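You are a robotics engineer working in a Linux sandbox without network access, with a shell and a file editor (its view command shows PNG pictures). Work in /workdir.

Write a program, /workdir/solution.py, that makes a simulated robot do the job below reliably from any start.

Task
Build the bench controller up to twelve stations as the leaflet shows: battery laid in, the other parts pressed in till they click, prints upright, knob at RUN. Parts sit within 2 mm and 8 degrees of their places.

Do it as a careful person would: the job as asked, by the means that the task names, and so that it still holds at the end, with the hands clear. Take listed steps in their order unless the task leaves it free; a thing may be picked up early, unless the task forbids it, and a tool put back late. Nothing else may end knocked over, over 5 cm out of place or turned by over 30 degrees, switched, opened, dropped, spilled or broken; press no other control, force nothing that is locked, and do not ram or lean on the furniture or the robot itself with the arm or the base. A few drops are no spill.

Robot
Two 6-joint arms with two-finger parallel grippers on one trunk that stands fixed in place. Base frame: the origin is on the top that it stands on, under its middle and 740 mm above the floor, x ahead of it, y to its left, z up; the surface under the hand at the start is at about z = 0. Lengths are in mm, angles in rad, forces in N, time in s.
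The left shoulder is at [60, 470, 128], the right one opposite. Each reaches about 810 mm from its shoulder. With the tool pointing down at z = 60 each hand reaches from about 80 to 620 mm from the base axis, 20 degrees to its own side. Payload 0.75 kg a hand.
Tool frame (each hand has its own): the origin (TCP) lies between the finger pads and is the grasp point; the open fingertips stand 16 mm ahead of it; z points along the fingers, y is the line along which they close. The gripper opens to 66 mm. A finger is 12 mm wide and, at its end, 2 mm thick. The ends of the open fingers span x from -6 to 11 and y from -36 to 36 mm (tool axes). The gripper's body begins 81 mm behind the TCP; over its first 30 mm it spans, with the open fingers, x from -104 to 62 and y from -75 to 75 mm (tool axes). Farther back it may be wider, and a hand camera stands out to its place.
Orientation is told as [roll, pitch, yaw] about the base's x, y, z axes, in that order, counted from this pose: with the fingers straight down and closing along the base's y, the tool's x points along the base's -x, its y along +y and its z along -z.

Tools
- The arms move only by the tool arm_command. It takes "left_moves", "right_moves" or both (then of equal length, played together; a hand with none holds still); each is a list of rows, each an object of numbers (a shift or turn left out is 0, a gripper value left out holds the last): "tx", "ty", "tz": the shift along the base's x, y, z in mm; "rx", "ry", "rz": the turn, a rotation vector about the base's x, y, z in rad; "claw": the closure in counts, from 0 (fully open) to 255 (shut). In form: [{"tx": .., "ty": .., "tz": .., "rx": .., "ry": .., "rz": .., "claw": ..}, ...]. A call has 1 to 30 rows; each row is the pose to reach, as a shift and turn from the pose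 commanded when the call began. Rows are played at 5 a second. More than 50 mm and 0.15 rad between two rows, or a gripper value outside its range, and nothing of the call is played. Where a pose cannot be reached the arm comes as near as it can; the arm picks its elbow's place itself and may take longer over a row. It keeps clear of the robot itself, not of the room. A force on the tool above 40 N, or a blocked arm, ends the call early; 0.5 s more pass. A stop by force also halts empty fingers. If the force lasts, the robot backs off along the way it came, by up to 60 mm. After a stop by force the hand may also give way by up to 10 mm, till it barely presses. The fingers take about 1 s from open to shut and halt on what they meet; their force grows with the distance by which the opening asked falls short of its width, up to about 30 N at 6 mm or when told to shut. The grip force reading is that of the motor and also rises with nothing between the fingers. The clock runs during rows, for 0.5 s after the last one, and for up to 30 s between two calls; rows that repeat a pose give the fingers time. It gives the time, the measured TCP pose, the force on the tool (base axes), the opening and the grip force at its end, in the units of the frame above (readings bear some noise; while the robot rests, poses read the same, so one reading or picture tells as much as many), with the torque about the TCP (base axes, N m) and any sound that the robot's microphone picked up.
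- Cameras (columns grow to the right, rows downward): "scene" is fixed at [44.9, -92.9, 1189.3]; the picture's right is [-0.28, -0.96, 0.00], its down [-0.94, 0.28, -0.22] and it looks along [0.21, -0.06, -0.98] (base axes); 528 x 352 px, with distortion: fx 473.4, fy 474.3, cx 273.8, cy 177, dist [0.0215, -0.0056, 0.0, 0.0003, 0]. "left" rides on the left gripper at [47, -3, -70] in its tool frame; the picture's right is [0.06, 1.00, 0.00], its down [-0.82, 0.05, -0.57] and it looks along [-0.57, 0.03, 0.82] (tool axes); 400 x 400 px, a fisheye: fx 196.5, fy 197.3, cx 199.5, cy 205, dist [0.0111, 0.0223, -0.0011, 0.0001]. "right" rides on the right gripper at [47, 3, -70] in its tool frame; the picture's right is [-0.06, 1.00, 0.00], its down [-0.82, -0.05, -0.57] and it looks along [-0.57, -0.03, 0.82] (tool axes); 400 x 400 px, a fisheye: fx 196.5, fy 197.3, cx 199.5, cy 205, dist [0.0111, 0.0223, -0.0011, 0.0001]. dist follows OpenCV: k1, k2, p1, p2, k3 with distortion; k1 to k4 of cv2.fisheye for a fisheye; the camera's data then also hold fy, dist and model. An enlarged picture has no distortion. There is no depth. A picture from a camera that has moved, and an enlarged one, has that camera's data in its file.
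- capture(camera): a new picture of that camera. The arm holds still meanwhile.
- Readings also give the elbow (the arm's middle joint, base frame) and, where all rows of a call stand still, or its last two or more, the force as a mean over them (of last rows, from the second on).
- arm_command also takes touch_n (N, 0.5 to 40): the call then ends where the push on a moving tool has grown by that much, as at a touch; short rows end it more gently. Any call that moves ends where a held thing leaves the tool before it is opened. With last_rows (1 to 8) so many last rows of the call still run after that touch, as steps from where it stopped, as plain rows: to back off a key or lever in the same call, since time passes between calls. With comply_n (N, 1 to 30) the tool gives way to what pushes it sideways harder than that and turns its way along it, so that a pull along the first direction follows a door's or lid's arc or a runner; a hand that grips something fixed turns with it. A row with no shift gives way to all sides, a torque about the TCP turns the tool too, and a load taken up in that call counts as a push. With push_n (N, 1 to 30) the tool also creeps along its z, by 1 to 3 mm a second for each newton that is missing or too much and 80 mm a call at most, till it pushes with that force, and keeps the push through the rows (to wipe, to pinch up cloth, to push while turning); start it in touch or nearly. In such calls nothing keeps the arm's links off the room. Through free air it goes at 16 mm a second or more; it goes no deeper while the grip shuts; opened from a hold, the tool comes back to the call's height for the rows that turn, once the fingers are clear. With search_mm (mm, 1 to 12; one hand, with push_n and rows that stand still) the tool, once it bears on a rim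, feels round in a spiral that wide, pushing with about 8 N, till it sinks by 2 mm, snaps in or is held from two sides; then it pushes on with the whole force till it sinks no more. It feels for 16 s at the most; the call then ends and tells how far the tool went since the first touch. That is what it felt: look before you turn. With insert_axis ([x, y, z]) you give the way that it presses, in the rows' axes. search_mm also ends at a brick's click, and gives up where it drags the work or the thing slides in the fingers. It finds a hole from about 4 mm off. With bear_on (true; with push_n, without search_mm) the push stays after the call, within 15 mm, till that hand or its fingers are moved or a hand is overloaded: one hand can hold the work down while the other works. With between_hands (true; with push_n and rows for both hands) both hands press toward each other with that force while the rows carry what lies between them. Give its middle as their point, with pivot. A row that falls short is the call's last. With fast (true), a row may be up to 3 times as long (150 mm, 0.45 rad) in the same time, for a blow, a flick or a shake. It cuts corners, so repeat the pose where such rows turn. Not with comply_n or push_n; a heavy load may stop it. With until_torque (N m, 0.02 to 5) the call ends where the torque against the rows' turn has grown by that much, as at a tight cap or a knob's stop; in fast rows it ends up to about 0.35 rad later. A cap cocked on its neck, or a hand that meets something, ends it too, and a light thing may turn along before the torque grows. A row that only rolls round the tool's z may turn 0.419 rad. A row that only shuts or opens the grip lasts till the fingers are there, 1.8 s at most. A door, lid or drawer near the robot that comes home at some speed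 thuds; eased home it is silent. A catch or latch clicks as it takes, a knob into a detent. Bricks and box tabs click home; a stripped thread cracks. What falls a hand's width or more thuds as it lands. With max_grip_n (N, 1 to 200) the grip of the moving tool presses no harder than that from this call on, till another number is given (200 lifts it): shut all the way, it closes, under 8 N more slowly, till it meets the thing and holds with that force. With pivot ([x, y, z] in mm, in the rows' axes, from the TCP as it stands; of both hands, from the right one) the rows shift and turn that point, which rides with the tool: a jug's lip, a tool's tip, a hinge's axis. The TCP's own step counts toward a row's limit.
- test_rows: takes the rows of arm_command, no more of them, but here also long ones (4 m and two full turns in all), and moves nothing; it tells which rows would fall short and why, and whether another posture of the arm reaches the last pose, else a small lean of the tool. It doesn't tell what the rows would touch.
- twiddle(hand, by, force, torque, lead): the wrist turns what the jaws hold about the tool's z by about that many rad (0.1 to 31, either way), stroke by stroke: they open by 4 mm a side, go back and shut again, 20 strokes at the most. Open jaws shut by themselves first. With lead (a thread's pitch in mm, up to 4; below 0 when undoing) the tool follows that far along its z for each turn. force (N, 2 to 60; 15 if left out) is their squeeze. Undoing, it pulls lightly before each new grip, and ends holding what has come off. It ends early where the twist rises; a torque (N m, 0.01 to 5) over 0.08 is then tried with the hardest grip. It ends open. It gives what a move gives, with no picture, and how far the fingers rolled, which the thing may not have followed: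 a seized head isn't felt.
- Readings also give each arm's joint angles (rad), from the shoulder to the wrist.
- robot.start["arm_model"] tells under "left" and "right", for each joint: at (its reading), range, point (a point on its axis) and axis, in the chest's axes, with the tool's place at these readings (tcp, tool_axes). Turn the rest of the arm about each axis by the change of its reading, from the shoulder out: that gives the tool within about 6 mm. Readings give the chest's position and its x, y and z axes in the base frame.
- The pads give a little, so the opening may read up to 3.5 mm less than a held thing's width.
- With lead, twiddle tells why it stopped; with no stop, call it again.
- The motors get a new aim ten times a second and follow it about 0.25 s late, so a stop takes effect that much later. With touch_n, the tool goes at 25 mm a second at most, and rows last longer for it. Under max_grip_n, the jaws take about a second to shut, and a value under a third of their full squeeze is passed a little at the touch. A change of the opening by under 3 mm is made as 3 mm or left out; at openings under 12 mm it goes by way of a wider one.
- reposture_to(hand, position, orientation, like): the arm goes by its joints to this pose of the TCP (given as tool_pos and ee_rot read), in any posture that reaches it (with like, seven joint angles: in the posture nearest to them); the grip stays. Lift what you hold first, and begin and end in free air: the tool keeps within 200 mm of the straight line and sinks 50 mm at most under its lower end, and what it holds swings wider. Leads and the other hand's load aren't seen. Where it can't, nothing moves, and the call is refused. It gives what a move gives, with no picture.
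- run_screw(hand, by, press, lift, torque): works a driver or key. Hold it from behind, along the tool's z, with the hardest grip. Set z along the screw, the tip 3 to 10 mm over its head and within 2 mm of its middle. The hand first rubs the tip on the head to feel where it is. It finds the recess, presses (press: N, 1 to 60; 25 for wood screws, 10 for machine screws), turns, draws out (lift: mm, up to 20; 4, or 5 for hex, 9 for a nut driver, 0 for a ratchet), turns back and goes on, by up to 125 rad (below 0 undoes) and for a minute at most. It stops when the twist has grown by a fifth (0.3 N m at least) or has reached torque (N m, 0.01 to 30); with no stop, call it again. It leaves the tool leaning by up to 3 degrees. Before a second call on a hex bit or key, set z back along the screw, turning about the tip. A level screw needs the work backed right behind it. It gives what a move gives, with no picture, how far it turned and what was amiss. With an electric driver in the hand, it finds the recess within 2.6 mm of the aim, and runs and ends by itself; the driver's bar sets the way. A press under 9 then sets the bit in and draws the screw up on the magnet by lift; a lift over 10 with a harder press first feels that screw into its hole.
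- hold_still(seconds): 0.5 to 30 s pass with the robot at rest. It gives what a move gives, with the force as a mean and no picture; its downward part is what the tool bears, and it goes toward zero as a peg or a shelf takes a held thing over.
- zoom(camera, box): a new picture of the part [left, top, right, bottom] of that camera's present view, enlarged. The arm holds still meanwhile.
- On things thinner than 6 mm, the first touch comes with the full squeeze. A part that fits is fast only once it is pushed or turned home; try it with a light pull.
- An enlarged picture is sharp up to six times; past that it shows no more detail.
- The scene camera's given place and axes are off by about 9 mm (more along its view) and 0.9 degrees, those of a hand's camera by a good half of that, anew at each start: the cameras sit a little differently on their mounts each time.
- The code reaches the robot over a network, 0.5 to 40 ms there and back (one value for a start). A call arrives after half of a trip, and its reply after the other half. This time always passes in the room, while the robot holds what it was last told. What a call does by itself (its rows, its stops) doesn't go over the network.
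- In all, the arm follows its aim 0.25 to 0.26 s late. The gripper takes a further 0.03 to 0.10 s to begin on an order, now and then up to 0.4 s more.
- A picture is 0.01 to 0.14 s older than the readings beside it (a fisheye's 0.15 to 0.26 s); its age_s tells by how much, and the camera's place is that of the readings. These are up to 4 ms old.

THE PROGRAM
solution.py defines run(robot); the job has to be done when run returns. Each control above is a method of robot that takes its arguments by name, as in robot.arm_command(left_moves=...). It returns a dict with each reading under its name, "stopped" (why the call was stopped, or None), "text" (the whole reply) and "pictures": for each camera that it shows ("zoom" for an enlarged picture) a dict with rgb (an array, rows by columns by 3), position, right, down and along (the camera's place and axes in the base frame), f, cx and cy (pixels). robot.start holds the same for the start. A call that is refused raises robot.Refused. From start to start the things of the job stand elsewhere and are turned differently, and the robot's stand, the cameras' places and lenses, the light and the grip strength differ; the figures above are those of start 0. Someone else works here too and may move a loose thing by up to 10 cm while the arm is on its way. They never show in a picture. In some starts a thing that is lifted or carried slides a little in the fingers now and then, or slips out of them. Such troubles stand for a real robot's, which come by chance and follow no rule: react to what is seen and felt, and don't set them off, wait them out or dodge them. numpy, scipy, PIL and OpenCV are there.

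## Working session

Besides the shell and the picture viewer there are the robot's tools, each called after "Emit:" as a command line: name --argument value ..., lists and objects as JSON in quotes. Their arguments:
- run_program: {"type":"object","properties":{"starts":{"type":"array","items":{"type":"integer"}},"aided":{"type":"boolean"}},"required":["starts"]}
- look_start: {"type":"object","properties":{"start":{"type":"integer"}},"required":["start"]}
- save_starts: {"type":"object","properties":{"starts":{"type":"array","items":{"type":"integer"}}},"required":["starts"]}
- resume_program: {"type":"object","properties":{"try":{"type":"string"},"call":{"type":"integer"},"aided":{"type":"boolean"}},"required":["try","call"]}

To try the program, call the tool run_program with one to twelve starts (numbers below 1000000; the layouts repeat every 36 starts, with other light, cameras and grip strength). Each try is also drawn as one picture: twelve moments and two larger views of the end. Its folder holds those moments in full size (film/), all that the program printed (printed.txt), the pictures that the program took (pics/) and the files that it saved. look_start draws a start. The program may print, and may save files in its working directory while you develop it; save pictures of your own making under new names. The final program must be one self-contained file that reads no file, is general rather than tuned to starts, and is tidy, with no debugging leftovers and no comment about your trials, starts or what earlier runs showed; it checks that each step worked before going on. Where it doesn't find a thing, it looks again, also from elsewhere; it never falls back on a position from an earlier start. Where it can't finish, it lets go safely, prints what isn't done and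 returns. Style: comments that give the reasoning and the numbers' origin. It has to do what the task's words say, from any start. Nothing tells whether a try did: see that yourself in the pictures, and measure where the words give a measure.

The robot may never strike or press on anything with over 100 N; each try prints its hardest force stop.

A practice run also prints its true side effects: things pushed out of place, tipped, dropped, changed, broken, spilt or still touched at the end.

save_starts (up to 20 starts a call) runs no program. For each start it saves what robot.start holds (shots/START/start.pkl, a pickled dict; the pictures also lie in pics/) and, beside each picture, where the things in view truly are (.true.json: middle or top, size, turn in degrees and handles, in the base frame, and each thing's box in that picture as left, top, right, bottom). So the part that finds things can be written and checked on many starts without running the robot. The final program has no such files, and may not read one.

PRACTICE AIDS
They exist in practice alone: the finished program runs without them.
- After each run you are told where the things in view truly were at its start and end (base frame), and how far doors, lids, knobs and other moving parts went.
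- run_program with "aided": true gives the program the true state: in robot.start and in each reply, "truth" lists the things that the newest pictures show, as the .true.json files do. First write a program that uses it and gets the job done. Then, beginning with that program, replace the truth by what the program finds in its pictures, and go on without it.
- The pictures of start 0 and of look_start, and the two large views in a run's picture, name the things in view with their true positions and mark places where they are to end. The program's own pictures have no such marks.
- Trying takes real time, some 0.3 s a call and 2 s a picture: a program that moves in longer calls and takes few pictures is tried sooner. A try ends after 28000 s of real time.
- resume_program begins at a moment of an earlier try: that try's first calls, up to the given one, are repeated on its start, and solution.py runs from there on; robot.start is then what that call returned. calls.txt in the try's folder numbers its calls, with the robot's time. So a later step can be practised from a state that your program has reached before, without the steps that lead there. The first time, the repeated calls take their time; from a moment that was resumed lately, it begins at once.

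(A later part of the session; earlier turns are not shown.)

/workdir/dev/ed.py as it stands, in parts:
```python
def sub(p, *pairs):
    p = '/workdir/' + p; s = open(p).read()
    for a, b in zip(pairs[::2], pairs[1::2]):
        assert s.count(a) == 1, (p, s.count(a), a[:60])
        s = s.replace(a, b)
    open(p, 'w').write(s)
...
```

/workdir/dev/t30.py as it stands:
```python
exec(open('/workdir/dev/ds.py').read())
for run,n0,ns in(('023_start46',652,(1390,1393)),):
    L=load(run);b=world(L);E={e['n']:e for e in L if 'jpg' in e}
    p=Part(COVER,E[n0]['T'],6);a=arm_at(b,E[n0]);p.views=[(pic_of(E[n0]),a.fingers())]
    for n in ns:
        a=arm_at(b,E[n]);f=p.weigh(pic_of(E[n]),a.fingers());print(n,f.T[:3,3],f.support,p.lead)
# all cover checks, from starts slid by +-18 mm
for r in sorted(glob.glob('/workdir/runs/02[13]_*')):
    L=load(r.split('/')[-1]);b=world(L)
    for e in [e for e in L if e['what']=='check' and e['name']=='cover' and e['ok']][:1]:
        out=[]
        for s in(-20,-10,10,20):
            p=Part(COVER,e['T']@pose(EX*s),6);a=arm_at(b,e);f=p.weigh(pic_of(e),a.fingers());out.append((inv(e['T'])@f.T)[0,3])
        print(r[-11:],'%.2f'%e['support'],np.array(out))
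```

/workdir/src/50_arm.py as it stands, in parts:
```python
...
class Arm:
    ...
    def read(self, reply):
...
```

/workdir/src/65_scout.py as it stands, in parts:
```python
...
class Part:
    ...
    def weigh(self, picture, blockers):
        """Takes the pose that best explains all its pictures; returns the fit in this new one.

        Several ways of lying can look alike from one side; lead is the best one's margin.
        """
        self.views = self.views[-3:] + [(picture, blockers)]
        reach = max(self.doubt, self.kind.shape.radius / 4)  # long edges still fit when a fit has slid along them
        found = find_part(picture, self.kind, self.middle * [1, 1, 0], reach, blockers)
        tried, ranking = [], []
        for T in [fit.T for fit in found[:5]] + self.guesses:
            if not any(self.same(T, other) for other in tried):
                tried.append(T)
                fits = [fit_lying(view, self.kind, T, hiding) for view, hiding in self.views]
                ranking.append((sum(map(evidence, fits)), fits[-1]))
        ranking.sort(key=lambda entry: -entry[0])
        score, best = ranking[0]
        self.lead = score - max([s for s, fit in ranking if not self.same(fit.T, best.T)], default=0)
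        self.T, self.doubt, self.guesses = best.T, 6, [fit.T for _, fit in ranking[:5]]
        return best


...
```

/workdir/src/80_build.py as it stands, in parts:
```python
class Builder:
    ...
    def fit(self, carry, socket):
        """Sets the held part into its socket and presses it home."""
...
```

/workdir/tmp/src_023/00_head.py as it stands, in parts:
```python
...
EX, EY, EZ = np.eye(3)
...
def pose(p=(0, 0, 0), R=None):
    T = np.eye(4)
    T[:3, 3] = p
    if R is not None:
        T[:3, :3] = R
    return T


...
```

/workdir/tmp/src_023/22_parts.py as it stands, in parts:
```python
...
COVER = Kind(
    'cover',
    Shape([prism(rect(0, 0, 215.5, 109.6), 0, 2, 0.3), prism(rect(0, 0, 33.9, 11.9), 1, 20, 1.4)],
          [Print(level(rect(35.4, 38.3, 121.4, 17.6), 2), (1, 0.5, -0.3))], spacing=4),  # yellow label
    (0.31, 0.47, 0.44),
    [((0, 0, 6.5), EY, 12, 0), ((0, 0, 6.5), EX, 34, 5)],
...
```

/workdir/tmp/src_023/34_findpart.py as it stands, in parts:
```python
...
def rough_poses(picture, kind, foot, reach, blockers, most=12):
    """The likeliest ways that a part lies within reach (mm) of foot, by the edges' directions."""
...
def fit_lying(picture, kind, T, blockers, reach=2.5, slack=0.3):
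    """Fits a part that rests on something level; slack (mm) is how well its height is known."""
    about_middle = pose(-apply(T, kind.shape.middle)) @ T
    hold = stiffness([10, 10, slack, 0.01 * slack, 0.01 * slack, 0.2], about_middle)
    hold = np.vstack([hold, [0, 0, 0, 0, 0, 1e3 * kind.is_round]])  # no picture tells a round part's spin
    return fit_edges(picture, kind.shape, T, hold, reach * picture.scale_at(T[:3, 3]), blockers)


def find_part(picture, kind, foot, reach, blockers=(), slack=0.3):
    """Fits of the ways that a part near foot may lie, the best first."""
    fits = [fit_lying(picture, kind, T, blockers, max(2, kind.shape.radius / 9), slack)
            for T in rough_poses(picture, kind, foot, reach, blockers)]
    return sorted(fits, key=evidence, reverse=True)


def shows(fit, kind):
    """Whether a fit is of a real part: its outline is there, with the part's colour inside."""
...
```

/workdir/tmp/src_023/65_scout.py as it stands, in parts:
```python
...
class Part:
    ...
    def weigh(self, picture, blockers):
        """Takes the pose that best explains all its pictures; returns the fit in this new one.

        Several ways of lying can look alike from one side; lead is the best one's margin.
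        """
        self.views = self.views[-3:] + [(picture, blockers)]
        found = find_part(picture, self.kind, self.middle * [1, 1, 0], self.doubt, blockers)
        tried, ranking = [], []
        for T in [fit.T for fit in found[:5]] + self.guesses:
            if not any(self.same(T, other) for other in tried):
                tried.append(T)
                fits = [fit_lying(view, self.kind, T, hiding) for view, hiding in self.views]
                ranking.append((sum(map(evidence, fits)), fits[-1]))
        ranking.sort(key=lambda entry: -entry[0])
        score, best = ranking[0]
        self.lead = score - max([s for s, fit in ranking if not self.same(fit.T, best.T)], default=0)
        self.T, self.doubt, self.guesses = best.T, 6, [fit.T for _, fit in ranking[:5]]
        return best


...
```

```bash
cd /workdir && cat src/75_slide.py src/80_build.py src/90_run.py
```

```text
# ---------------------------------------------------------------------------------------------
# Handling the parts.
# ---------------------------------------------------------------------------------------------

def silhouette(picture, solids):
    """The mask of (solid, pose) pairs in a picture."""
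    mask = np.zeros(picture.rgb.shape[:2], np.uint8)
    for solid, place in solids:
        pixels = np.clip(picture.pixels(apply(place, solid.corners)), -9999, 9999)
        cv2.fillConvexPoly(mask, cv2.convexHull(pixels.astype(np.int32)), 1)
    return mask


class SlideWatch:
    """Measures how a part sits in the fingers before it is lifted, and tells later if that has changed."""

    def __init__(self, arm):
        self.arm, self.shape = arm, arm.part.kind.shape
        self.middle = apply(inv(arm.grasp), self.shape.middle)
        picture = self.look()
        # It still stands flat, so only its place along the pads and a slight twist are in doubt.
        fit = max((self.fit(picture, [1, 0.4, 0.2, 0.001, 0.001, 0.02], reach, shift)
                   for reach, shift in ((2, 0), (2, 3), (2, -3), (5, 0))), key=lambda fit: fit.support)
        note('learn', arm, picture, fit, name=arm.part.kind.name, grasp=arm.grasp); trace('learn %.2f' % fit.support, unstep(inv(arm.gripper()) @ fit.T @ arm.grasp) / [1, 1, 1, DEG, DEG, DEG])
        if fit.support < 0.42:  # a right fit finds over half of the edges, a wrong one a third at most
            raise Setback(f'the {arm.part.kind.name} sits askew in the fingers')
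        arm.grasp, self.support = inv(fit.T) @ arm.gripper(), fit.support
        body, rim = silhouette(picture, [(solid, fit.T) for solid in self.shape.solids]), np.ones((11, 11), np.uint8)
        bare = cv2.erode(body, rim) > cv2.dilate(silhouette(picture, arm.fingers()), rim)
        self.marks = fine_detail(picture.rgb, 1.5) * bare

    def look(self):
        return self.arm.look(apply(self.arm.gripper(), self.middle), 1.1 * self.shape.radius + 10)

    def fit(self, picture, sigmas, reach, shift=0.0):
        G, T = self.arm.gripper(), self.arm.load_pose()
        along_pads = unit(np.cross(G[:3, 1], EZ))
        frame = pose(G[:3, 3], np.c_[along_pads, np.cross(EZ, along_pads), EZ])
        return fit_edges(picture, self.shape, pose(along_pads * shift) @ T, stiffness(sigmas, inv(frame) @ T),
                         reach * picture.scale_at(G[:3, 3]), self.arm.fingers())

    def has_slid(self):
        """Dark parts lose their edges over the housing and plain ones have few marks, so either will do."""
        picture = self.look()
        fit = self.fit(picture, [0.05, 0.05, 0.05, 0.001, 0.001, 0.002], 0.6)
        match = cv2.matchTemplate(np.pad(fine_detail(picture.rgb, 1.5), 24), self.marks, cv2.TM_CCORR)
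        shift = np.linalg.norm(np.array(cv2.minMaxLoc(match)[3]) - 24) / picture.scale_at(self.arm.gripper()[:3, 3])
        note('held', self.arm, picture, fit, name=self.arm.part.kind.name, grasp=self.arm.grasp); trace('held %.2f shift %.2f' % (fit.support / max(self.support, .01), shift))
        return fit.support < 0.68 * self.support and shift > 0.6  # the pads give by up to 0.5 mm


class Builder:
    SURE_LEAD = 45  # mm of edge; a wrong way of lying wins by less than half of that

    def __init__(self, bench):
        self.bench, self.scout, self.carry = bench, Scout(bench), None

    def undone(self):
        return [socket for socket in JOB if not any(part.socket is socket for part in self.bench.parts)]

    def build(self):
        """Fills the sockets in the leaflet's order. One takes three carries at most, so 30 tries are ample."""
        self.bench.get_ready()
        self.scout.survey(200, self.bench.arms[1].gripper()[:3, 3])
        tries = dict.fromkeys(JOB, 0)
        while self.undone() and max(tries.values()) < 30:
            socket = self.undone()[0]
            tries[socket] += 1
            try:
                self.free_hands()
                self.carry = carry = self.choose(socket)
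                if carry is None:
                    continue
                trace('CARRY', socket.name, carry.arm.side, 'w', carry.grasp.width, carry.part.middle, '->', carry.target[:3, 3], 'tilts', [round(math.acos(-.99999 * (T @ carry.grasp.T)[2, 2]) / DEG) for T in (carry.part.T, carry.target)], 'lead %.0f' % carry.part.lead)
                if self.approach(carry):
                    self.grip(carry)
                    if carry.fits:
                        self.fit(carry, socket)
                    else:
                        self.put_down(carry, carry.target)
            except Setback as setback:
                print(f'At the {socket.name}: {setback}.')
                trace('SETBACK', socket.name, setback)

    def choose(self, socket):
        """The next carry toward filling the socket; None if a part had to be pushed into reach first."""
        def loose():
            return [part for part in self.bench.parts if part.kind is socket.kind and not part.socket]

        for part in [part for part in self.bench.parts if part.astray]:
            self.bench.parts.remove(part)
            self.scout.search(part.kind, part.middle, 200, 170)  # a part that falls goes up to 10 cm further
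        for distance in (150, 240):
            if not loose():  # it may have been taken for another part, so all are looked for afresh
                self.bench.parts = [part for part in self.bench.parts if part.socket]
                self.scout.search(socket.kind, np.zeros(3), math.inf, distance)
        for part in self.bench.parts:
            carry = part.astray and Planner(self.bench, part).set_aside()
            if carry:
                return carry
        if not loose():
            raise Setback(f'no {socket.kind.name} was found')
        # Parts between the arms go first, as that is where parts are passed from one to the other.
        between = np.mean([arm.shoulder for arm in self.bench.arms], 0)
        parts = sorted((part for part in loose() if not part.astray), key=lambda part: math.dist(part.middle, between))
        for part in parts:
            carry = Planner(self.bench, part).plan(socket)
            if carry:
                return carry
        for part in parts:
            self.scout.examine(part)
            planner = Planner(self.bench, part)
            carry = planner.plan(socket) or planner.set_aside()
            for other in self.bench.parts:  # a neighbour may be in the way
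                if other is not part and not other.socket and math.dist(other.middle, part.middle) < 110:
                    carry = carry or Planner(self.bench, other).set_aside()
            if carry:
                return carry
            push = planner.shove()
            if push:
                return self.shove(part, *push)
        for arm in self.bench.arms:  # nothing else is left, so postures that have failed get another chance
            arm.awkward.clear()
        raise Setback(f'the {socket.kind.name} cannot be reached')

    def shove(self, part, arm, path):
        """Slides a part along the bench with shut fingertips, and looks where it has got to."""
        trace('SHOVE', arm.side, part.middle, arm.gripper(path[0])[:3, 3], arm.gripper(path[-1])[:3, 3], arm.gripper(path[0])[:3, 2])
        self.bench.hover(arm, path[0], HOVER, opening=0)
        arm.glide(path[0], (38, 26, 16, 8, 3, 0))
        arm.settle(arm.gripper(path[0]), (2, 2.5, 0.05), 2)
        moved = arm.gripper(path[-1])[:3, 3] - arm.gripper(path[2])[:3, 3]
        part.put(pose(moved) @ part.T, doubt=30)
        arm.move(path[1:])
        arm.glide(path[-2], (4, 10, 19, 31, 45))
        self.scout.examine(part)

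    def in_sight(self, arm, part):
        """Whether most of a part is in the open as the arm's camera sees it."""
        points = apply(raised(part.T, 2), part.hull)
        return self.bench.room(part).hides(points, arm.camera()[:3, 3]).mean() < 0.4

    def approach(self, carry):
        """Goes over the part and looks at it; False if the carry has to be planned anew."""
        arm, part, planned = carry.arm, carry.part, carry.part.T
        _, opening = Planner(self.bench, part).opening(carry.grasp, planned)
        self.bench.hover(arm, arm.reach(planned @ carry.grasp.T), HOVER, opening)
        if part.astray:  # it has just been measured from all round
            return True
        seen = self.scout.check(arm, part) if self.in_sight(arm, part) else len(part.views) > 1
        if not seen or (part.lead < self.SURE_LEAD and len(part.views) < 4):
            trace('second look', seen, part.lead)
            self.scout.examine(part)
            return False
        if not part.same(part.T, planned):
            trace('lies otherwise')
            return False
        if part.kind.is_round:
            part.T = part.T @ pose(R=turn(EZ * rotvec(inv(part.T) @ planned)[2]))
        return True

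    def grip(self, carry):
        """Comes down on the part, with a last look on the way, and shuts the fingers on it."""
        arm, part, grasp, opening = carry.arm, carry.part, carry.grasp, carry.arm.opening
        arm.glide(arm.reach(part.T @ grasp.T), (38, 28, 20), slant=0.7)
        if self.in_sight(arm, part):
            radius = part.kind.shape.radius
            picture = arm.look(part.middle, radius + 12)
            fit = fit_lying(picture, part.kind, part.T, self.bench.blockers(arm, picture, part.middle, radius, part))
            note('pre', arm, picture, fit); trace('pre %.2f' % fit.support, gap(part.T, fit.T) / [1, 1, 1, DEG, DEG, DEG], 'miss', gap(part.T @ grasp.T, arm.gripper())[:3], opening)
            if fit.support < 0.3:
                raise Setback(f'the {part.kind.name} has moved')
            part.T = fit.T
        part.put(part.T)
        q = arm.reach(part.T @ grasp.T)
        if opening - grasp.width < 10:
            arm.settle(arm.gripper(arm.lifted(q, 15, slant=0.7)), (1.2, 4, 0.03), 3)
        arm.glide(q, (14, 9, 4, 0), slant=0.7)
        arm.settle(part.T @ grasp.T, (1.5, 1.2, 0.03), 3)
        # Shutting centres the part between the fingers, and leaves the rest of the miss as it is.
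        miss = unstep(inv(part.T @ grasp.T) @ arm.gripper()) * [1, 0, 1, 0, 1, 0]
        if np.linalg.norm(miss[:3]) > 5:
            arm.awkward.append(q)
            raise Setback(f'the fingers did not get round the {part.kind.name}')
        arm.set_fingers(0)
        trace('shut', arm.opening, arm.reply[arm.side + '_gripper_force'], miss[:3])
        if not grasp.narrowest < arm.opening < grasp.width + (2 if carry.fits else 6):
            arm.awkward.append(q)
            self.let_go(arm, opening)
            raise Setback(f'the fingers did not shut squarely on the {part.kind.name}')
        arm.part, arm.grasp = part, grasp.T @ step(miss)

    def put_down(self, carry, target):
        """Sets the held part on the bench and looks how it has come to lie."""
        arm, part, G = carry.arm, carry.part, target @ carry.grasp.T
        self.lift_clear(arm)
        self.bench.hover(arm, arm.reach(G), 40)
        self.bench.shunned.append(G[:3, 3])  # till it has proved to be free
        arm.glide(arm.reach(G), (28, 18, 11, 6, 3, 0))
        if arm.push() < 8:
            arm.settle(G, (10, 2.5, 0.1), 1)
        trace('put', gap(G, arm.gripper()) / [1, 1, 1, DEG, DEG, DEG], arm.push())
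        # A part that has slid in the fingers touches up to 11 mm early.
        if (arm.gripper() - G)[2, 3] > 11 and not part.astray:
            raise Setback('something lies where the part was to go')
        self.bench.shunned.pop()
        part.put(target)
        part.astray = False
        self.let_go(arm, Planner(self.bench, part).opening(carry.grasp, target)[1])
        if not self.scout.check(arm, part):
            self.scout.examine(part)

    def lift_clear(self, arm):
        if self.bench.leeway(arm, arm.q, self.bench.room(), finger_points(arm.opening)) < 20:
            arm.rise()

    @staticmethod
    def let_go(arm, opening):
        arm.part = None
        arm.set_fingers(opening)
        arm.rise()

    def sight_socket(self, arm, socket):
        """The housing's pose as this camera sees it now, which takes out what the calibration left."""
        bench, point = self.bench, apply(self.bench.housing, socket.place[:3, 3])
        picture = arm.look(point, 72)
        blockers = arm.fingers() + [(solid, arm.load_pose() if part is arm.part else part.T)
                                    for part in bench.parts if part.socket or part is arm.part
                                    for solid in part.kind.shape.solids]
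        hold = stiffness([0.4, 0.4, 0.2, 0.002, 0.002, 0.002], inv(socket.place))
        fit = fit_edges(picture, HOUSING, bench.housing, hold, 2 * picture.scale_at(point), blockers,
                        [part.socket.name for part in bench.parts if part.socket])
        note('socket', arm, picture, fit); trace('socket %.2f' % fit.support, fit.count, unstep(inv(bench.housing @ socket.place) @ fit.T @ socket.place) / [1, 1, 1, DEG, DEG, DEG])
        return fit.T if fit.support > 0.45 and fit.count > 60 else bench.housing

    def fit(self, carry, socket):
        """Sets the held part into its socket and presses it home."""
        arm, part, place = carry.arm, carry.part, inv(self.bench.housing) @ carry.target
        watch = SlideWatch(arm)
        arm.rise()
        self.bench.hover(arm, arm.reach(carry.target @ arm.grasp), HOVER)
        for _ in range(3):
            arm.straight(raised(carry.target @ arm.grasp, socket.depth + 16), stride=10)
            if watch.has_slid():
                raise Setback(f'the {part.kind.name} has slid in the fingers')
            seat = self.sight_socket(arm, socket) @ place
            # The sockets' lead-in takes up 2 mm, so 0.8 mm and as much again at the part's ends will do.
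            above = raised(seat @ arm.grasp, socket.depth + 4.5)
            arm.straight(above, stride=5)
            arm.settle(above, (0.8, 3, min(0.03, 1.1 / part.kind.shape.radius)))
            trace('near', unstep(inv(seat) @ arm.load_pose()) / [1, 1, 1, DEG, DEG, DEG])
            arm.sounds = ''
            if self.press(arm, socket, seat @ arm.grasp):
                break
        else:
            arm.awkward.append(arm.q)
            raise Setback(f'the {part.kind.name} did not go in')
        part.put(seat)
        arm.awkward.append(arm.q)  # till the fit has proved good
        try:
            self.let_go(arm, Planner(self.bench, part).opening(carry.grasp, seat, fitting=True)[1])
            if socket.snaps and not arm.has_clicked():
                self.poke(carry, socket)
        finally:
            part.astray = not arm.has_clicked()
            part.socket = None if part.astray else socket
        if not socket.snaps and self.lies_home(part):
            part.astray, part.socket = False, socket
        trace('DONE', socket.name, arm.sounds, part.astray)
        if part.astray:
            raise Setback(f'the {part.kind.name} is not home')
        arm.awkward.pop()

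    @staticmethod
    def press(arm, socket, home):
        """Goes down to the gripper pose `home` and pushes harder step by step till there is a click.

        It returns whether the part is in its socket. A part waits about 1 mm short of home for its
        click; the height tells of that only under a light push, before the fingers may have slid.
        """
        q = arm.reach(home)
        arm.straight(home, stride=3, trust=0)
        lead = arm.aim - q  # an aim that is this far ahead of the joints pushes with nothing
        for _ in range(2):
            if (arm.gripper() - home)[2, 3] > 2.5 and arm.push() < 4:  # far out, friction holds it in the air
                arm.aim = arm.aim + 0.6 * (arm.q - q)
                arm.move([q], trust=0)
                trace('down', gap(home, arm.gripper()) / [1, 1, 1, DEG, DEG, DEG], arm.reply[arm.side + '_contact_force'])
        rest = arm.aim
        for force in range(6, 49, 6):
            trace('press', force - 6, gap(home, arm.gripper()) / [1, 1, 1, DEG, DEG, DEG], arm.reply[arm.side + '_contact_force'])
            miss = gap(home, arm.gripper())
            if force <= 24:
                height = miss[2]
            is_home = arm.has_clicked() if socket.snaps else height < 1.2
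            on_rim = (force >= 18 and height > socket.depth - 1.3) or math.hypot(*miss[:2]) > 3.5
            # Push fits take up to 25 N, and the robot stops at 40 N.
            if is_home or on_rim or arm.push() > (31 if socket.snaps else 18):
                break
            if not arm.lean(rest, force, wiggle=bool(force >= 12 and 1.7 < miss[2] < socket.depth - 1)):
                break
        arm.lean(arm.q + lead, 2)  # rising before the fingers open would pull the part out again
        return arm.has_clicked() or (height < 2.5 and not on_rim)

    def poke(self, carry, socket):
        """Presses on a part's top with shut fingers, for a fit that is tighter than the grip is firm."""
        arm, part = carry.arm, carry.part
        top = part.T @ carry.grasp.T
        top[2, 3] += apply(part.T, part.kind.shape.corners)[:, 2].max() - apply(top, finger_points(0))[:, 2].min()
        arm.set_fingers(0)
        for _ in range(2):
            if not arm.has_clicked():
                arm.straight(raised(top, 7), stride=8)
                arm.settle(raised(top, 7), (1, 3, 0.03))
                self.press(arm, socket, top)
                arm.rise()
                trace('POKED', arm.sounds)

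    def lies_home(self, part):
        """Whether a part that gives no click is seen within 2 mm and 6 degrees of its place."""
        views = self.scout.ring(part.middle, part.kind.shape.radius + 30, count=3, without=part)
        shape = part.kind.shape
        fits = fit_views(views, shape, part.T, stiffness([2, 2, 2, 0.1, 0.1, 0.1]), 3 * views[0][0].scale_at(part.middle))
        miss = unstep(pose(-shape.middle) @ inv(part.T) @ fits[0].T @ pose(shape.middle))
        trace('lies', miss / [1, 1, 1, DEG, DEG, DEG], [(round(float(fit.support), 2), bool(shows(fit, part.kind))) for fit in fits]); [note('lies', None, fit.edges.picture, fit) for fit in fits if fit.edges]
        return (any(shows(fit, part.kind) for fit in fits)
                and np.linalg.norm(miss[:3]) < 2 and np.linalg.norm(miss[3:]) < 6 * DEG)

    def free_hands(self):
        """After a setback: lifts the hands clear, and puts what one holds back on the bench."""
        for arm in self.bench.arms:
            self.lift_clear(arm)
            part = arm.part
            if part:
                arm.rest(1)  # empty fingers have shut by then
                if arm.opening < max(self.carry.grasp.narrowest - 10, 2):
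                    part.put(arm.load_pose())
                    part.astray, arm.part = True, None
                    raise Setback(f'the {part.kind.name} has slipped from the fingers')
                self.put_down(self.carry, self.carry.target if part.astray else part.T)

    def withdraw(self):
        """Leaves both hands empty and clear of the work."""
        for _ in range(3):
            try:
                self.free_hands()
                for arm in self.bench.arms:
                    self.bench.park(arm)
                return
            except Setback as setback:
                print(f'While withdrawing: {setback}.')
        for arm in self.bench.arms:
            if arm.part:
                arm.set_fingers(FULL_OPENING)


def run(robot):
    builder = Builder(Bench(robot))
    try:
        builder.build()
    except Setback as setback:
        print(f'Cannot go on: {setback}.')
    finally:
        undone = ', '.join(socket.name for socket in builder.undone())
        print(f'Not done: {undone}.' if undone else 'All parts are fitted.')
        builder.withdraw()
```

```bash
cd /workdir && export OMP_NUM_THREADS=1 && python - <<'E'
exec(open('dev/ed.py').read())
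sub('src/34_findpart.py','''            for T in rough_poses(picture, kind, foot, reach, blockers)]
    return sorted''','''            for T in rough_poses(picture, kind, foot, reach, blockers)]
    if kind is COVER:  # its long edges hold a fit even where that has slid along them by 2 cm
        fits = [max((fit_lying(picture, kind, fit.T @ pose(EX * shift), blockers, slack=slack)
                     for shift in range(-21, 22, 3)), key=evidence) for fit in sorted(fits, key=evidence)[-4:]]
    return sorted''')
sub('src/65_scout.py','''        reach = max(self.doubt, self.kind.shape.radius / 4)  # long edges still fit when a fit has slid along them
        found = find_part(picture, self.kind, self.middle * [1, 1, 0], reach, blockers)
''','''        found = find_part(picture, self.kind, self.middle * [1, 1, 0], self.doubt, blockers)
''')
E
time python dev/t30.py
```

```text
1390 [ 515.95 -402.74    0.23] 0.8924858092518153 516.5327926787434
1393 [ 516.05 -403.02    0.3 ] 0.9002250661054405 850.3741215572304
021_start38 0.86 [-0.58 -0.57  0.38  0.37]
021_start41 0.89 [-0.   -0.03 -0.03 -0.04]
021_start43 0.88 [ 0.   -0.03 -0.28 -0.03]
021_start45 0.92 [-0.01 -0.01 -0.01 -0.01]
021_start47 0.86 [-0.03 -0.02 -0.02 -0.03]
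021_start48 0.85 [ 0.    0.03  0.04 -0.  ]
021_start49 0.85 [-0.01  0.01  0.01 -0.  ]
023_start46 0.66 [ 7.41 11.79 11.78 11.78]
023_start51 0.90 [ 0.02 -0.01 -0.    0.02]
023_start53 0.57 [-3.64 11.88 11.9  11.9 ]
023_start80 0.89 [0.04 0.06 0.06 0.04]
023_start82 0.87 [0.05 0.05 0.05 0.02]
023_start86 0.89 [-0.09 -0.07 -0.07 -0.08]
real	0m16.477s
user	0m16.230s
sys	0m0.125s
```

```bash
cd /workdir && cat src/50_arm.py dev/harness.py dev/e10.py
```

```text
# ---------------------------------------------------------------------------------------------
# An arm. Its links and joint ranges are those of robot.start['arm_model']. The six joints are
# waist, shoulder, elbow, forearm roll, wrist pitch and tool roll.
# ---------------------------------------------------------------------------------------------

UPPER_ARM, FOREARM, HAND = np.array([59.55, 0, 300]), 300.0, 199.8
TCP_TO_GRIPPER = pose((3.1, 0, TIP_AHEAD))  # the fingers' ends span x from -6 to 11
# The ranges less room for corrections. The elbow keeps 7 mm short of full stretch, and the wrist
# off its singularity at pitch 0.
JOINTS_LOW = np.array([-2.2, -1.2, 0.5, -2.3, 0.2, -2.9])
JOINTS_HIGH = np.array([2.2, 1.16, 2.9, 2.3, 2.08, 2.9])
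# Measured in small steps: friction holds a joint till its aim is this far ahead (the low end of
# what was seen, so that corrections don't overshoot), and gravity shifts that band by SAG.
FRICTION_LAG = np.array([2, 11, 5, 2, 3, 3]) * 1e-3
SAG = np.array([0, 6, 3, 0, 8, 0]) * 1e-3
# N mm a rad, from how the torque read at each joint grows with its distance from its aim.
JOINT_STIFFNESS = np.array([43, 265, 227, 78, 50, 10]) * 1e3
PARKED = np.array([0, -0.5, 1.9, 0, 1.74, 0])  # the tool points down at about (280, +-470, 260)


class Setback(Exception):
    """A step did not go as planned; the work goes on from a new look."""


class Arm:
    def __init__(self, robot, side):
        self.robot, self.side, self.sign = robot, side, 1 if side == 'left' else -1
        self.shoulder = np.array([60.0, 470 * self.sign, 128])
        self.offsets, self.stand = np.zeros(6), np.eye(4)  # its errors, see Calibration
        self.heading = np.zeros(6)  # the way that each joint last went
        self.sounds, self.awkward = '', []  # what was heard, and postures in which a step failed
        self.part, self.grasp = None, None  # what it holds, and the gripper's pose in that part's frame
        self.read(robot.start)
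        self.aim, self.swaying = self.q - SAG, False
        self.lens = robot.start['pictures'][side]
        self.stated_mount = inv(self.links(self.q)[0] @ TCP_TO_GRIPPER) @ stated_camera(self.lens)
        self.mount, self.bench_colour = self.stated_mount, None

    def links(self, q):
        """The TCP's pose, and a point and the direction of each joint's axis."""
        upper = turn(EZ * q[0]) @ turn(EY * q[1])
        fore = upper @ turn(EY * q[2])
        rolled = fore @ turn(EZ * q[3])
        hand = rolled @ turn(EY * q[4]) @ turn(EZ * q[5])
        elbow = self.shoulder + upper @ UPPER_ARM
        wrist = elbow + fore[:, 2] * FOREARM
        return (pose(wrist + hand[:, 2] * HAND, hand),
                np.array([self.shoulder, self.shoulder, elbow, wrist, wrist, wrist]),
                np.array([EZ, upper[:, 1], upper[:, 1], fore[:, 2], rolled[:, 1], hand[:, 2]]))

    def jacobian(self, q, point):
        """Shift and turn (base axes) of a point that rides on the hand, for each joint."""
        _, points, axes = self.links(q)
        return np.c_[np.cross(axes, point - points), axes].T

    def gripper(self, q=None):
        """Where the gripper truly is at these joint readings, or now."""
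        return self.stand @ self.links((self.q if q is None else q) + self.offsets)[0] @ TCP_TO_GRIPPER

    def solve(self, gripper, leeway=0.0):
        """The joint readings that put the gripper there, elbow up; None if it can't be reached."""
        gripper = inv(self.stand) @ gripper
        R = gripper[:3, :3]
        x, y, z = gripper[:3, 3] - R @ (TCP_TO_GRIPPER[:3, 3] + EZ * HAND) - self.shoulder
        upper, span = math.hypot(*UPPER_ARM), math.hypot(x, y, z)
        if not 20 < span < upper + FOREARM:
            return None
        slope, waist = math.atan2(math.hypot(x, y), z), math.atan2(y, x)
        shoulder = (slope - math.acos((upper ** 2 + span ** 2 - FOREARM ** 2) / (2 * upper * span))
                    - math.atan2(UPPER_ARM[0], UPPER_ARM[2]))
        fore = slope + math.acos((FOREARM ** 2 + span ** 2 - upper ** 2) / (2 * FOREARM * span))
        M = (turn(EZ * waist) @ turn(EY * fore)).T @ R
        q = np.array([waist, shoulder, fore - shoulder, math.atan2(M[1, 2], M[0, 2]),
                      math.atan2(math.hypot(M[0, 2], M[1, 2]), M[2, 2]),
                      math.atan2(M[2, 1], -M[2, 0])]) - self.offsets
        return q if ((q > JOINTS_LOW - leeway) & (q < JOINTS_HIGH + leeway)).all() else None

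    def refine(self, tcp):
        """The joints are read to 1 mrad only; this brings them in line with the finer TCP pose."""
        now = self.links(self.q)[0]
        weight = np.array([1, 1, 1, 200, 200, 200])
        J = self.jacobian(self.q, now[:3, 3]) * weight[:, None]
        self.q = self.q + np.linalg.solve(J.T @ J + 400 * np.eye(6), J.T @ (gap(now, tcp) * weight))

    def read(self, reply):
        mirror = np.array([-self.sign, 1, 1, -self.sign, 1, -self.sign])
        self.q = np.array(reply[f'{self.side}_joint angles'])[[0, 1, 3, 4, 5, 6]] * mirror
        roll, pitch, yaw = reply[f'{self.side}_ee_rot']
        self.refine(pose(reply[f'{self.side}_tool_pos'],
                         turn(EZ * yaw) @ turn(EY * pitch) @ turn(EX * roll) @ DOWN))
        self.opening, self.reply = reply[f'{self.side}_grip_width'], reply
        self.sounds += reply.get('heard') or ''

    def play(self, aims, opening=None):
        """Sends joint aims as rows, 20 to a call so that a row's turn stays under half a turn."""
        for first in range(0, len(aims), 20):
            start, part = self.links(self.aim)[0], aims[first:first + 20]
            rows = [dict(zip(('tx', 'ty', 'tz', 'rx', 'ry', 'rz'), gap(start, self.links(q)[0]).tolist()))
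                    for q in part]
            if opening is not None:
                rows[0]['claw'] = round(255 * (1 - min(max(opening / FULL_OPENING, 0), 1)))
            try:
                self.read(self.robot.arm_command(**{f'{self.side}_moves': rows}))
            except self.robot.Refused as refusal:
                raise Setback(f'a move was refused: {refusal}') from refusal
            self.aim, self.swaying = part[-1], True
            if self.reply['stopped'] or 'out of reach' in self.reply['text']:
                self.aim, self.heading = self.q - SAG, np.zeros(6)
                return False
        return True

    def between(self, a, b, stride=44.0):
        """Evenly spaced joint values after a and up to b, within a row's 50 mm and 0.15 rad."""
        count = 1
        while True:
            qs = np.linspace(a, b, count + 1)
            poses = [self.links(q)[0] for q in qs]
            moves = np.linalg.norm(np.reshape(list(map(gap, poses, poses[1:])), (-1, 2, 3)), axis=2)
            excess = (moves / [stride, 0.14]).max()
            if excess <= 1:
                return list(qs[1:])
            count = math.ceil(count * excess)

    def move(self, path, stride=44.0, opening=None, trust=0.7):
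        """Goes through free air by these joint readings, aiming ahead by what friction takes."""
        aims, last = [self.aim], self.q
        for q in path:
            self.heading = np.where(np.abs(q - last) > 0.0015 + FRICTION_LAG / 8, np.sign(q - last), self.heading)
            aims += self.between(aims[-1], q - SAG + FRICTION_LAG * self.heading, stride)
            last = q
        if len(aims) > 2:  # the soft arm overshoots unless it eases in
            aims.insert(-1, 0.2 * aims[-2] + 0.8 * aims[-1])
        if not self.play(aims[1:], opening):
            if 'held thing' not in self.reply['text']:
                self.awkward.append(last)
            raise Setback((self.reply['stopped'] or f'the {self.side} arm fell short').split(';')[0])
        # The robot doesn't tell its aim, so that is reckoned anew from where the arm came to rest.
        # Each aim errs by some 2 mrad by chance, which is why one move isn't trusted in full.
        self.aim = self.aim + trust * (self.q - last)

    def settle(self, gripper, within=(0.7, 1.5, 0.025), tries=8):
        """Corrects the gripper's pose till it is within so many mm across, mm in height and rad."""
        for _ in range(tries):
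            miss = gap(self.gripper(), gripper)
            if (np.array([math.hypot(*miss[:2]), abs(miss[2]), np.linalg.norm(miss[3:])]) < within).all():
                return
            if self.push() > 12:  # more than friction feigns: it bears on something
                return
            self.move([self.reach(gripper)], trust=0.6)

    def reach(self, gripper):
        q = self.solve(gripper, leeway=0.05)
        if q is None:
            raise Setback(f'out of the {self.side} arm\'s reach')
        return q

    def straight(self, gripper, stride=20.0, **options):
        """Moves the fingertips along a straight line."""
        start = self.gripper()
        way = gap(start, gripper)
        shares = np.linspace(0, 1, math.ceil(np.linalg.norm(way[:3]) / stride) + 1)[1:]
        self.move([self.reach(pose(start[:3, 3] + s * way[:3], turn(s * way[3:]) @ start[:3, :3]))
                   for s in shares], **options)

    def lifted(self, q, height, slant=0.0):
        """Joint readings with the fingertips that much higher; at full stretch the hand leans out.

        With a slant of 1, the lowest 14 mm of that way follow the fingers' lean along their pads.
        """
        G = self.gripper(q)
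        along_pads = unit(np.cross(G[:3, 1], EZ))
        G[:3, 3] += EZ * height - along_pads * slant * min(height, 14) * (along_pads @ G[:3, 2])
        outward = unit(np.cross(G[:3, 3] - self.shoulder, EZ))
        for lean in sorted(np.linspace(-0.7, 0.7, 141), key=abs):
            higher = self.solve(pose(G[:3, 3], turn(outward * lean) @ G[:3, :3]), leeway=0.05)
            # Long moves are less exact, so high up the elbow is kept more bent.
            if higher is not None and np.abs(higher - q).max() < 1.2 and higher[2] > min(0.4 + height / 400, 0.7):
                return higher
        return q

    def glide(self, q, heights, slant=0.0):
        """Moves the fingertips up or down, through these heights over their place at q."""
        self.move([self.lifted(q, height, slant) for height in heights])

    def rise(self):
        self.glide(self.q, (4, 10, 19, 31, 45))

    def lean(self, rest, force, wiggle=False):
        """Aims beyond `rest` by what each joint gives under that force, to push straight down.

        A wiggle adds 4 N sideways, once all round, which frees a part that sticks on a lead-in.
        """
        tips = (self.links(self.q)[0] @ TCP_TO_GRIPPER)[:3, 3]
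        give, aims = self.jacobian(self.q, tips)[:3] / JOINT_STIFFNESS, [self.aim]
        for push in [*level(circle(0, 0, 8, 8), -force)] * wiggle + [-force * EZ]:
            aims += self.between(aims[-1], rest + push @ give)
        return self.play(aims[1:])

    def push(self):
        """How hard the hand bears down."""
        return self.reply[f'{self.side}_contact_force'][2]

    def has_clicked(self):
        """Whether a part was heard to snap home, and not to pop out again."""
        return self.sounds.count('snap') > self.sounds.count('pop')

    def reluctance(self, q):
        """A cost that steers away from postures in which steps have failed, and bars them after three."""
        failures = sum(max(0, 1 - np.linalg.norm((q - bad) * [4, 4, 4, 1, 1, 0.5])) for bad in self.awkward)
        return 6 * failures ** 2 if failures < 2.4 else math.inf

    def is_parked(self):
        return np.abs(self.q - PARKED)[:3].max() < 0.1

    def camera(self, q=None):
        return self.gripper(q) @ self.mount

    def set_fingers(self, opening):
        if not self.play([self.aim], opening):  # a stop by force halts the fingers and takes the push off
            self.play([self.aim], opening)

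    def rest(self, seconds):
        self.read(self.robot.hold_still(seconds=seconds))
        self.swaying = False

    def look(self, point, radius):
        """An enlarged picture of the ball around a point; the lens is close to equidistant."""
        ray = apply(inv(self.camera()), point)
        f, size = self.lens['f'], self.lens['rgb'].shape[0]
        centre = [self.lens['cx'], self.lens['cy']] + unit(ray[:2]) * f * math.acos(unit(ray)[2])
        half = np.clip(f * math.atan2(radius, np.linalg.norm(ray)), size / 12, 0.42 * size)
        centre = np.clip(centre, half + 20, size - half - 20)
        return self.zoom([*(centre - half), *(centre + half)])

    def zoom(self, box):
        if self.swaying:  # a picture is up to 0.26 s older than the readings that go with it
            self.rest(0.5)
        reply = self.robot.zoom(camera=self.side, box=[float(v) for v in box])
        data, self.sounds = reply['pictures']['zoom'], self.sounds + (reply.get('heard') or '')
        self.refine(stated_camera(data) @ inv(TCP_TO_GRIPPER @ self.stated_mount))
        return Picture(data, self.camera(), self.bench_colour)

    def look_wide(self):
        return self.zoom(np.array([0.08, 0.08, 0.92, 0.92]) * self.lens['rgb'].shape[0])

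    def fingers(self):
        """The fingers as they stand in the camera's way."""
        return [(solid, self.gripper()) for solid in finger_solids(self.opening, 75)]

    def sees(self, q, points, room, margin):
        """Which points its camera shows well at q with the fingers open, with so many mm to spare."""
        camera = self.camera(q)
        rays = unit(points - camera[:3, 3])
        # Enlarged pictures reach 52 degrees from the lens's axis, and flat views tell little.
        seen = (rays @ camera[:3, 2] > math.cos((46 - margin / 5) * DEG)) & (rays[:, 2] < -0.6)
        for solid in finger_solids(FULL_OPENING, 75):  # three times nearer, so a third of the margin
            seen[seen] = ~solid.hides(apply(inv(self.gripper(q)), points[seen]), self.mount[:3, 3], margin / 3)
        seen[seen] = ~room.hides(points[seen], camera[:3, 3], margin * 0.7)
        return seen

    def load_pose(self):
        return self.gripper() @ inv(self.grasp)


# ---- development harness (not part of the final program) ----
import pickle, time, traceback
np.set_printoptions(precision=1, suppress=True, linewidth=200)
LOG = []
STATE = dict(n=0, truth={}, clock=0)
def note(what, arm=None, picture=None, fit=None, **more):
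    e = dict(what=what, n=STATE['n'], clock=STATE['clock'], **more)
    if arm is not None: e.update(side=arm.side, q=arm.q.copy(), G=arm.gripper(), opening=arm.opening)
    if picture is not None:
        e.update(jpg=cv2.imencode('.jpg', picture.rgb.astype(np.uint8)[..., ::-1], [1, 97])[1], f=picture.f, c=picture.centre, camera=picture.camera, bench=picture.bench)
    if fit is not None:
        e.update(T=fit.T, support=fit.support, count=fit.count)
        if fit.edges is not None: e.update(px=picture.pixels(apply(fit.T, fit.edges.points)).astype('f4'), half=fit.edges.half.astype('f4'), found=fit.found.astype('f4'))
    LOG.append(e)
def trace(*a):
    with open('trace.txt', 'a') as f: print('%4d %6.1f' % (STATE['n'], STATE['clock']), *a, file=f)
def extra(r): return [l for l in r['text'].split('\n') if not l.startswith(('clock', 'left_', 'right_', 'chest', 'left joints', 'right joints', 'stops so far'))]
class Spy:
    def __init__(s, robot): s._r = robot; s.start = robot.start; s.Refused = robot.Refused; s._t(robot.start)
    def _t(s, r):
        if r.get('truth'): LOG.append(dict(what='truth', n=STATE['n'], truth=r['truth'])); STATE['last_truth'] = r['truth']
    def __getattr__(s, name):
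        def call(**kw):
            STATE['n'] += 1
            r = getattr(s._r, name)(**kw); s._t(r)
            if 'clock' in r:
                STATE['clock'] = r['clock']
                LOG.append(dict(what='call', n=STATE['n'], name=name, kw=kw, r={k: v for k, v in r.items() if k not in ('pictures', 'truth')}))
                if extra(r): trace('   >', *extra(r))
            return r
        return call
job = run
def run(robot):
    t = time.process_time()
    try: main(Spy(robot))
    except Exception: print(traceback.format_exc()[-900:]); trace(traceback.format_exc())
    finally:
        pickle.dump(LOG, open('log.pkl', 'wb')); trace('cpu', time.process_time() - t)
def main(robot):
    get_ready, choose = Bench.get_ready, Builder.choose
    def ready(b):
        get_ready(b)
        note('cal', H=b.housing, leaflet=b.leaflet, x=b.calibration.x, arms=[(a.offsets, a.stand, a.mount) for a in b.arms], scene=robot.start['pictures']['scene']['position'])
        trace('calibrated', b.housing[:3, 3], b.leaflet[:2, 3], [round(float(e['support']), 2) for e in LOG if 'support' in e])
    def spy(B, socket):
        b = B.bench
        note('parts', parts=[(p.kind.name, p.T, p.lead) for p in b.parts], sockets=[p.socket and p.socket.name for p in b.parts])
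        if B.scout.missing(): trace('missing', [k.name for k in B.scout.missing()])
        STATE['none'] = STATE.get('none', 0) + (not any(p.kind is socket.kind and not p.socket for p in b.parts))
        if STATE['clock'] > 4500 or STATE['none'] > 2: raise SystemError('too long')
        return choose(B, socket)
    Bench.get_ready, Builder.choose = ready, spy
    job(robot)
```

```bash
cd /workdir && cat src/*.py dev/harness.py dev/e10.py > solution.py && python -c "import ast;ast.parse(open('solution.py').read())" && cp -r src tmp/src_024
```

```text
(no output)
```

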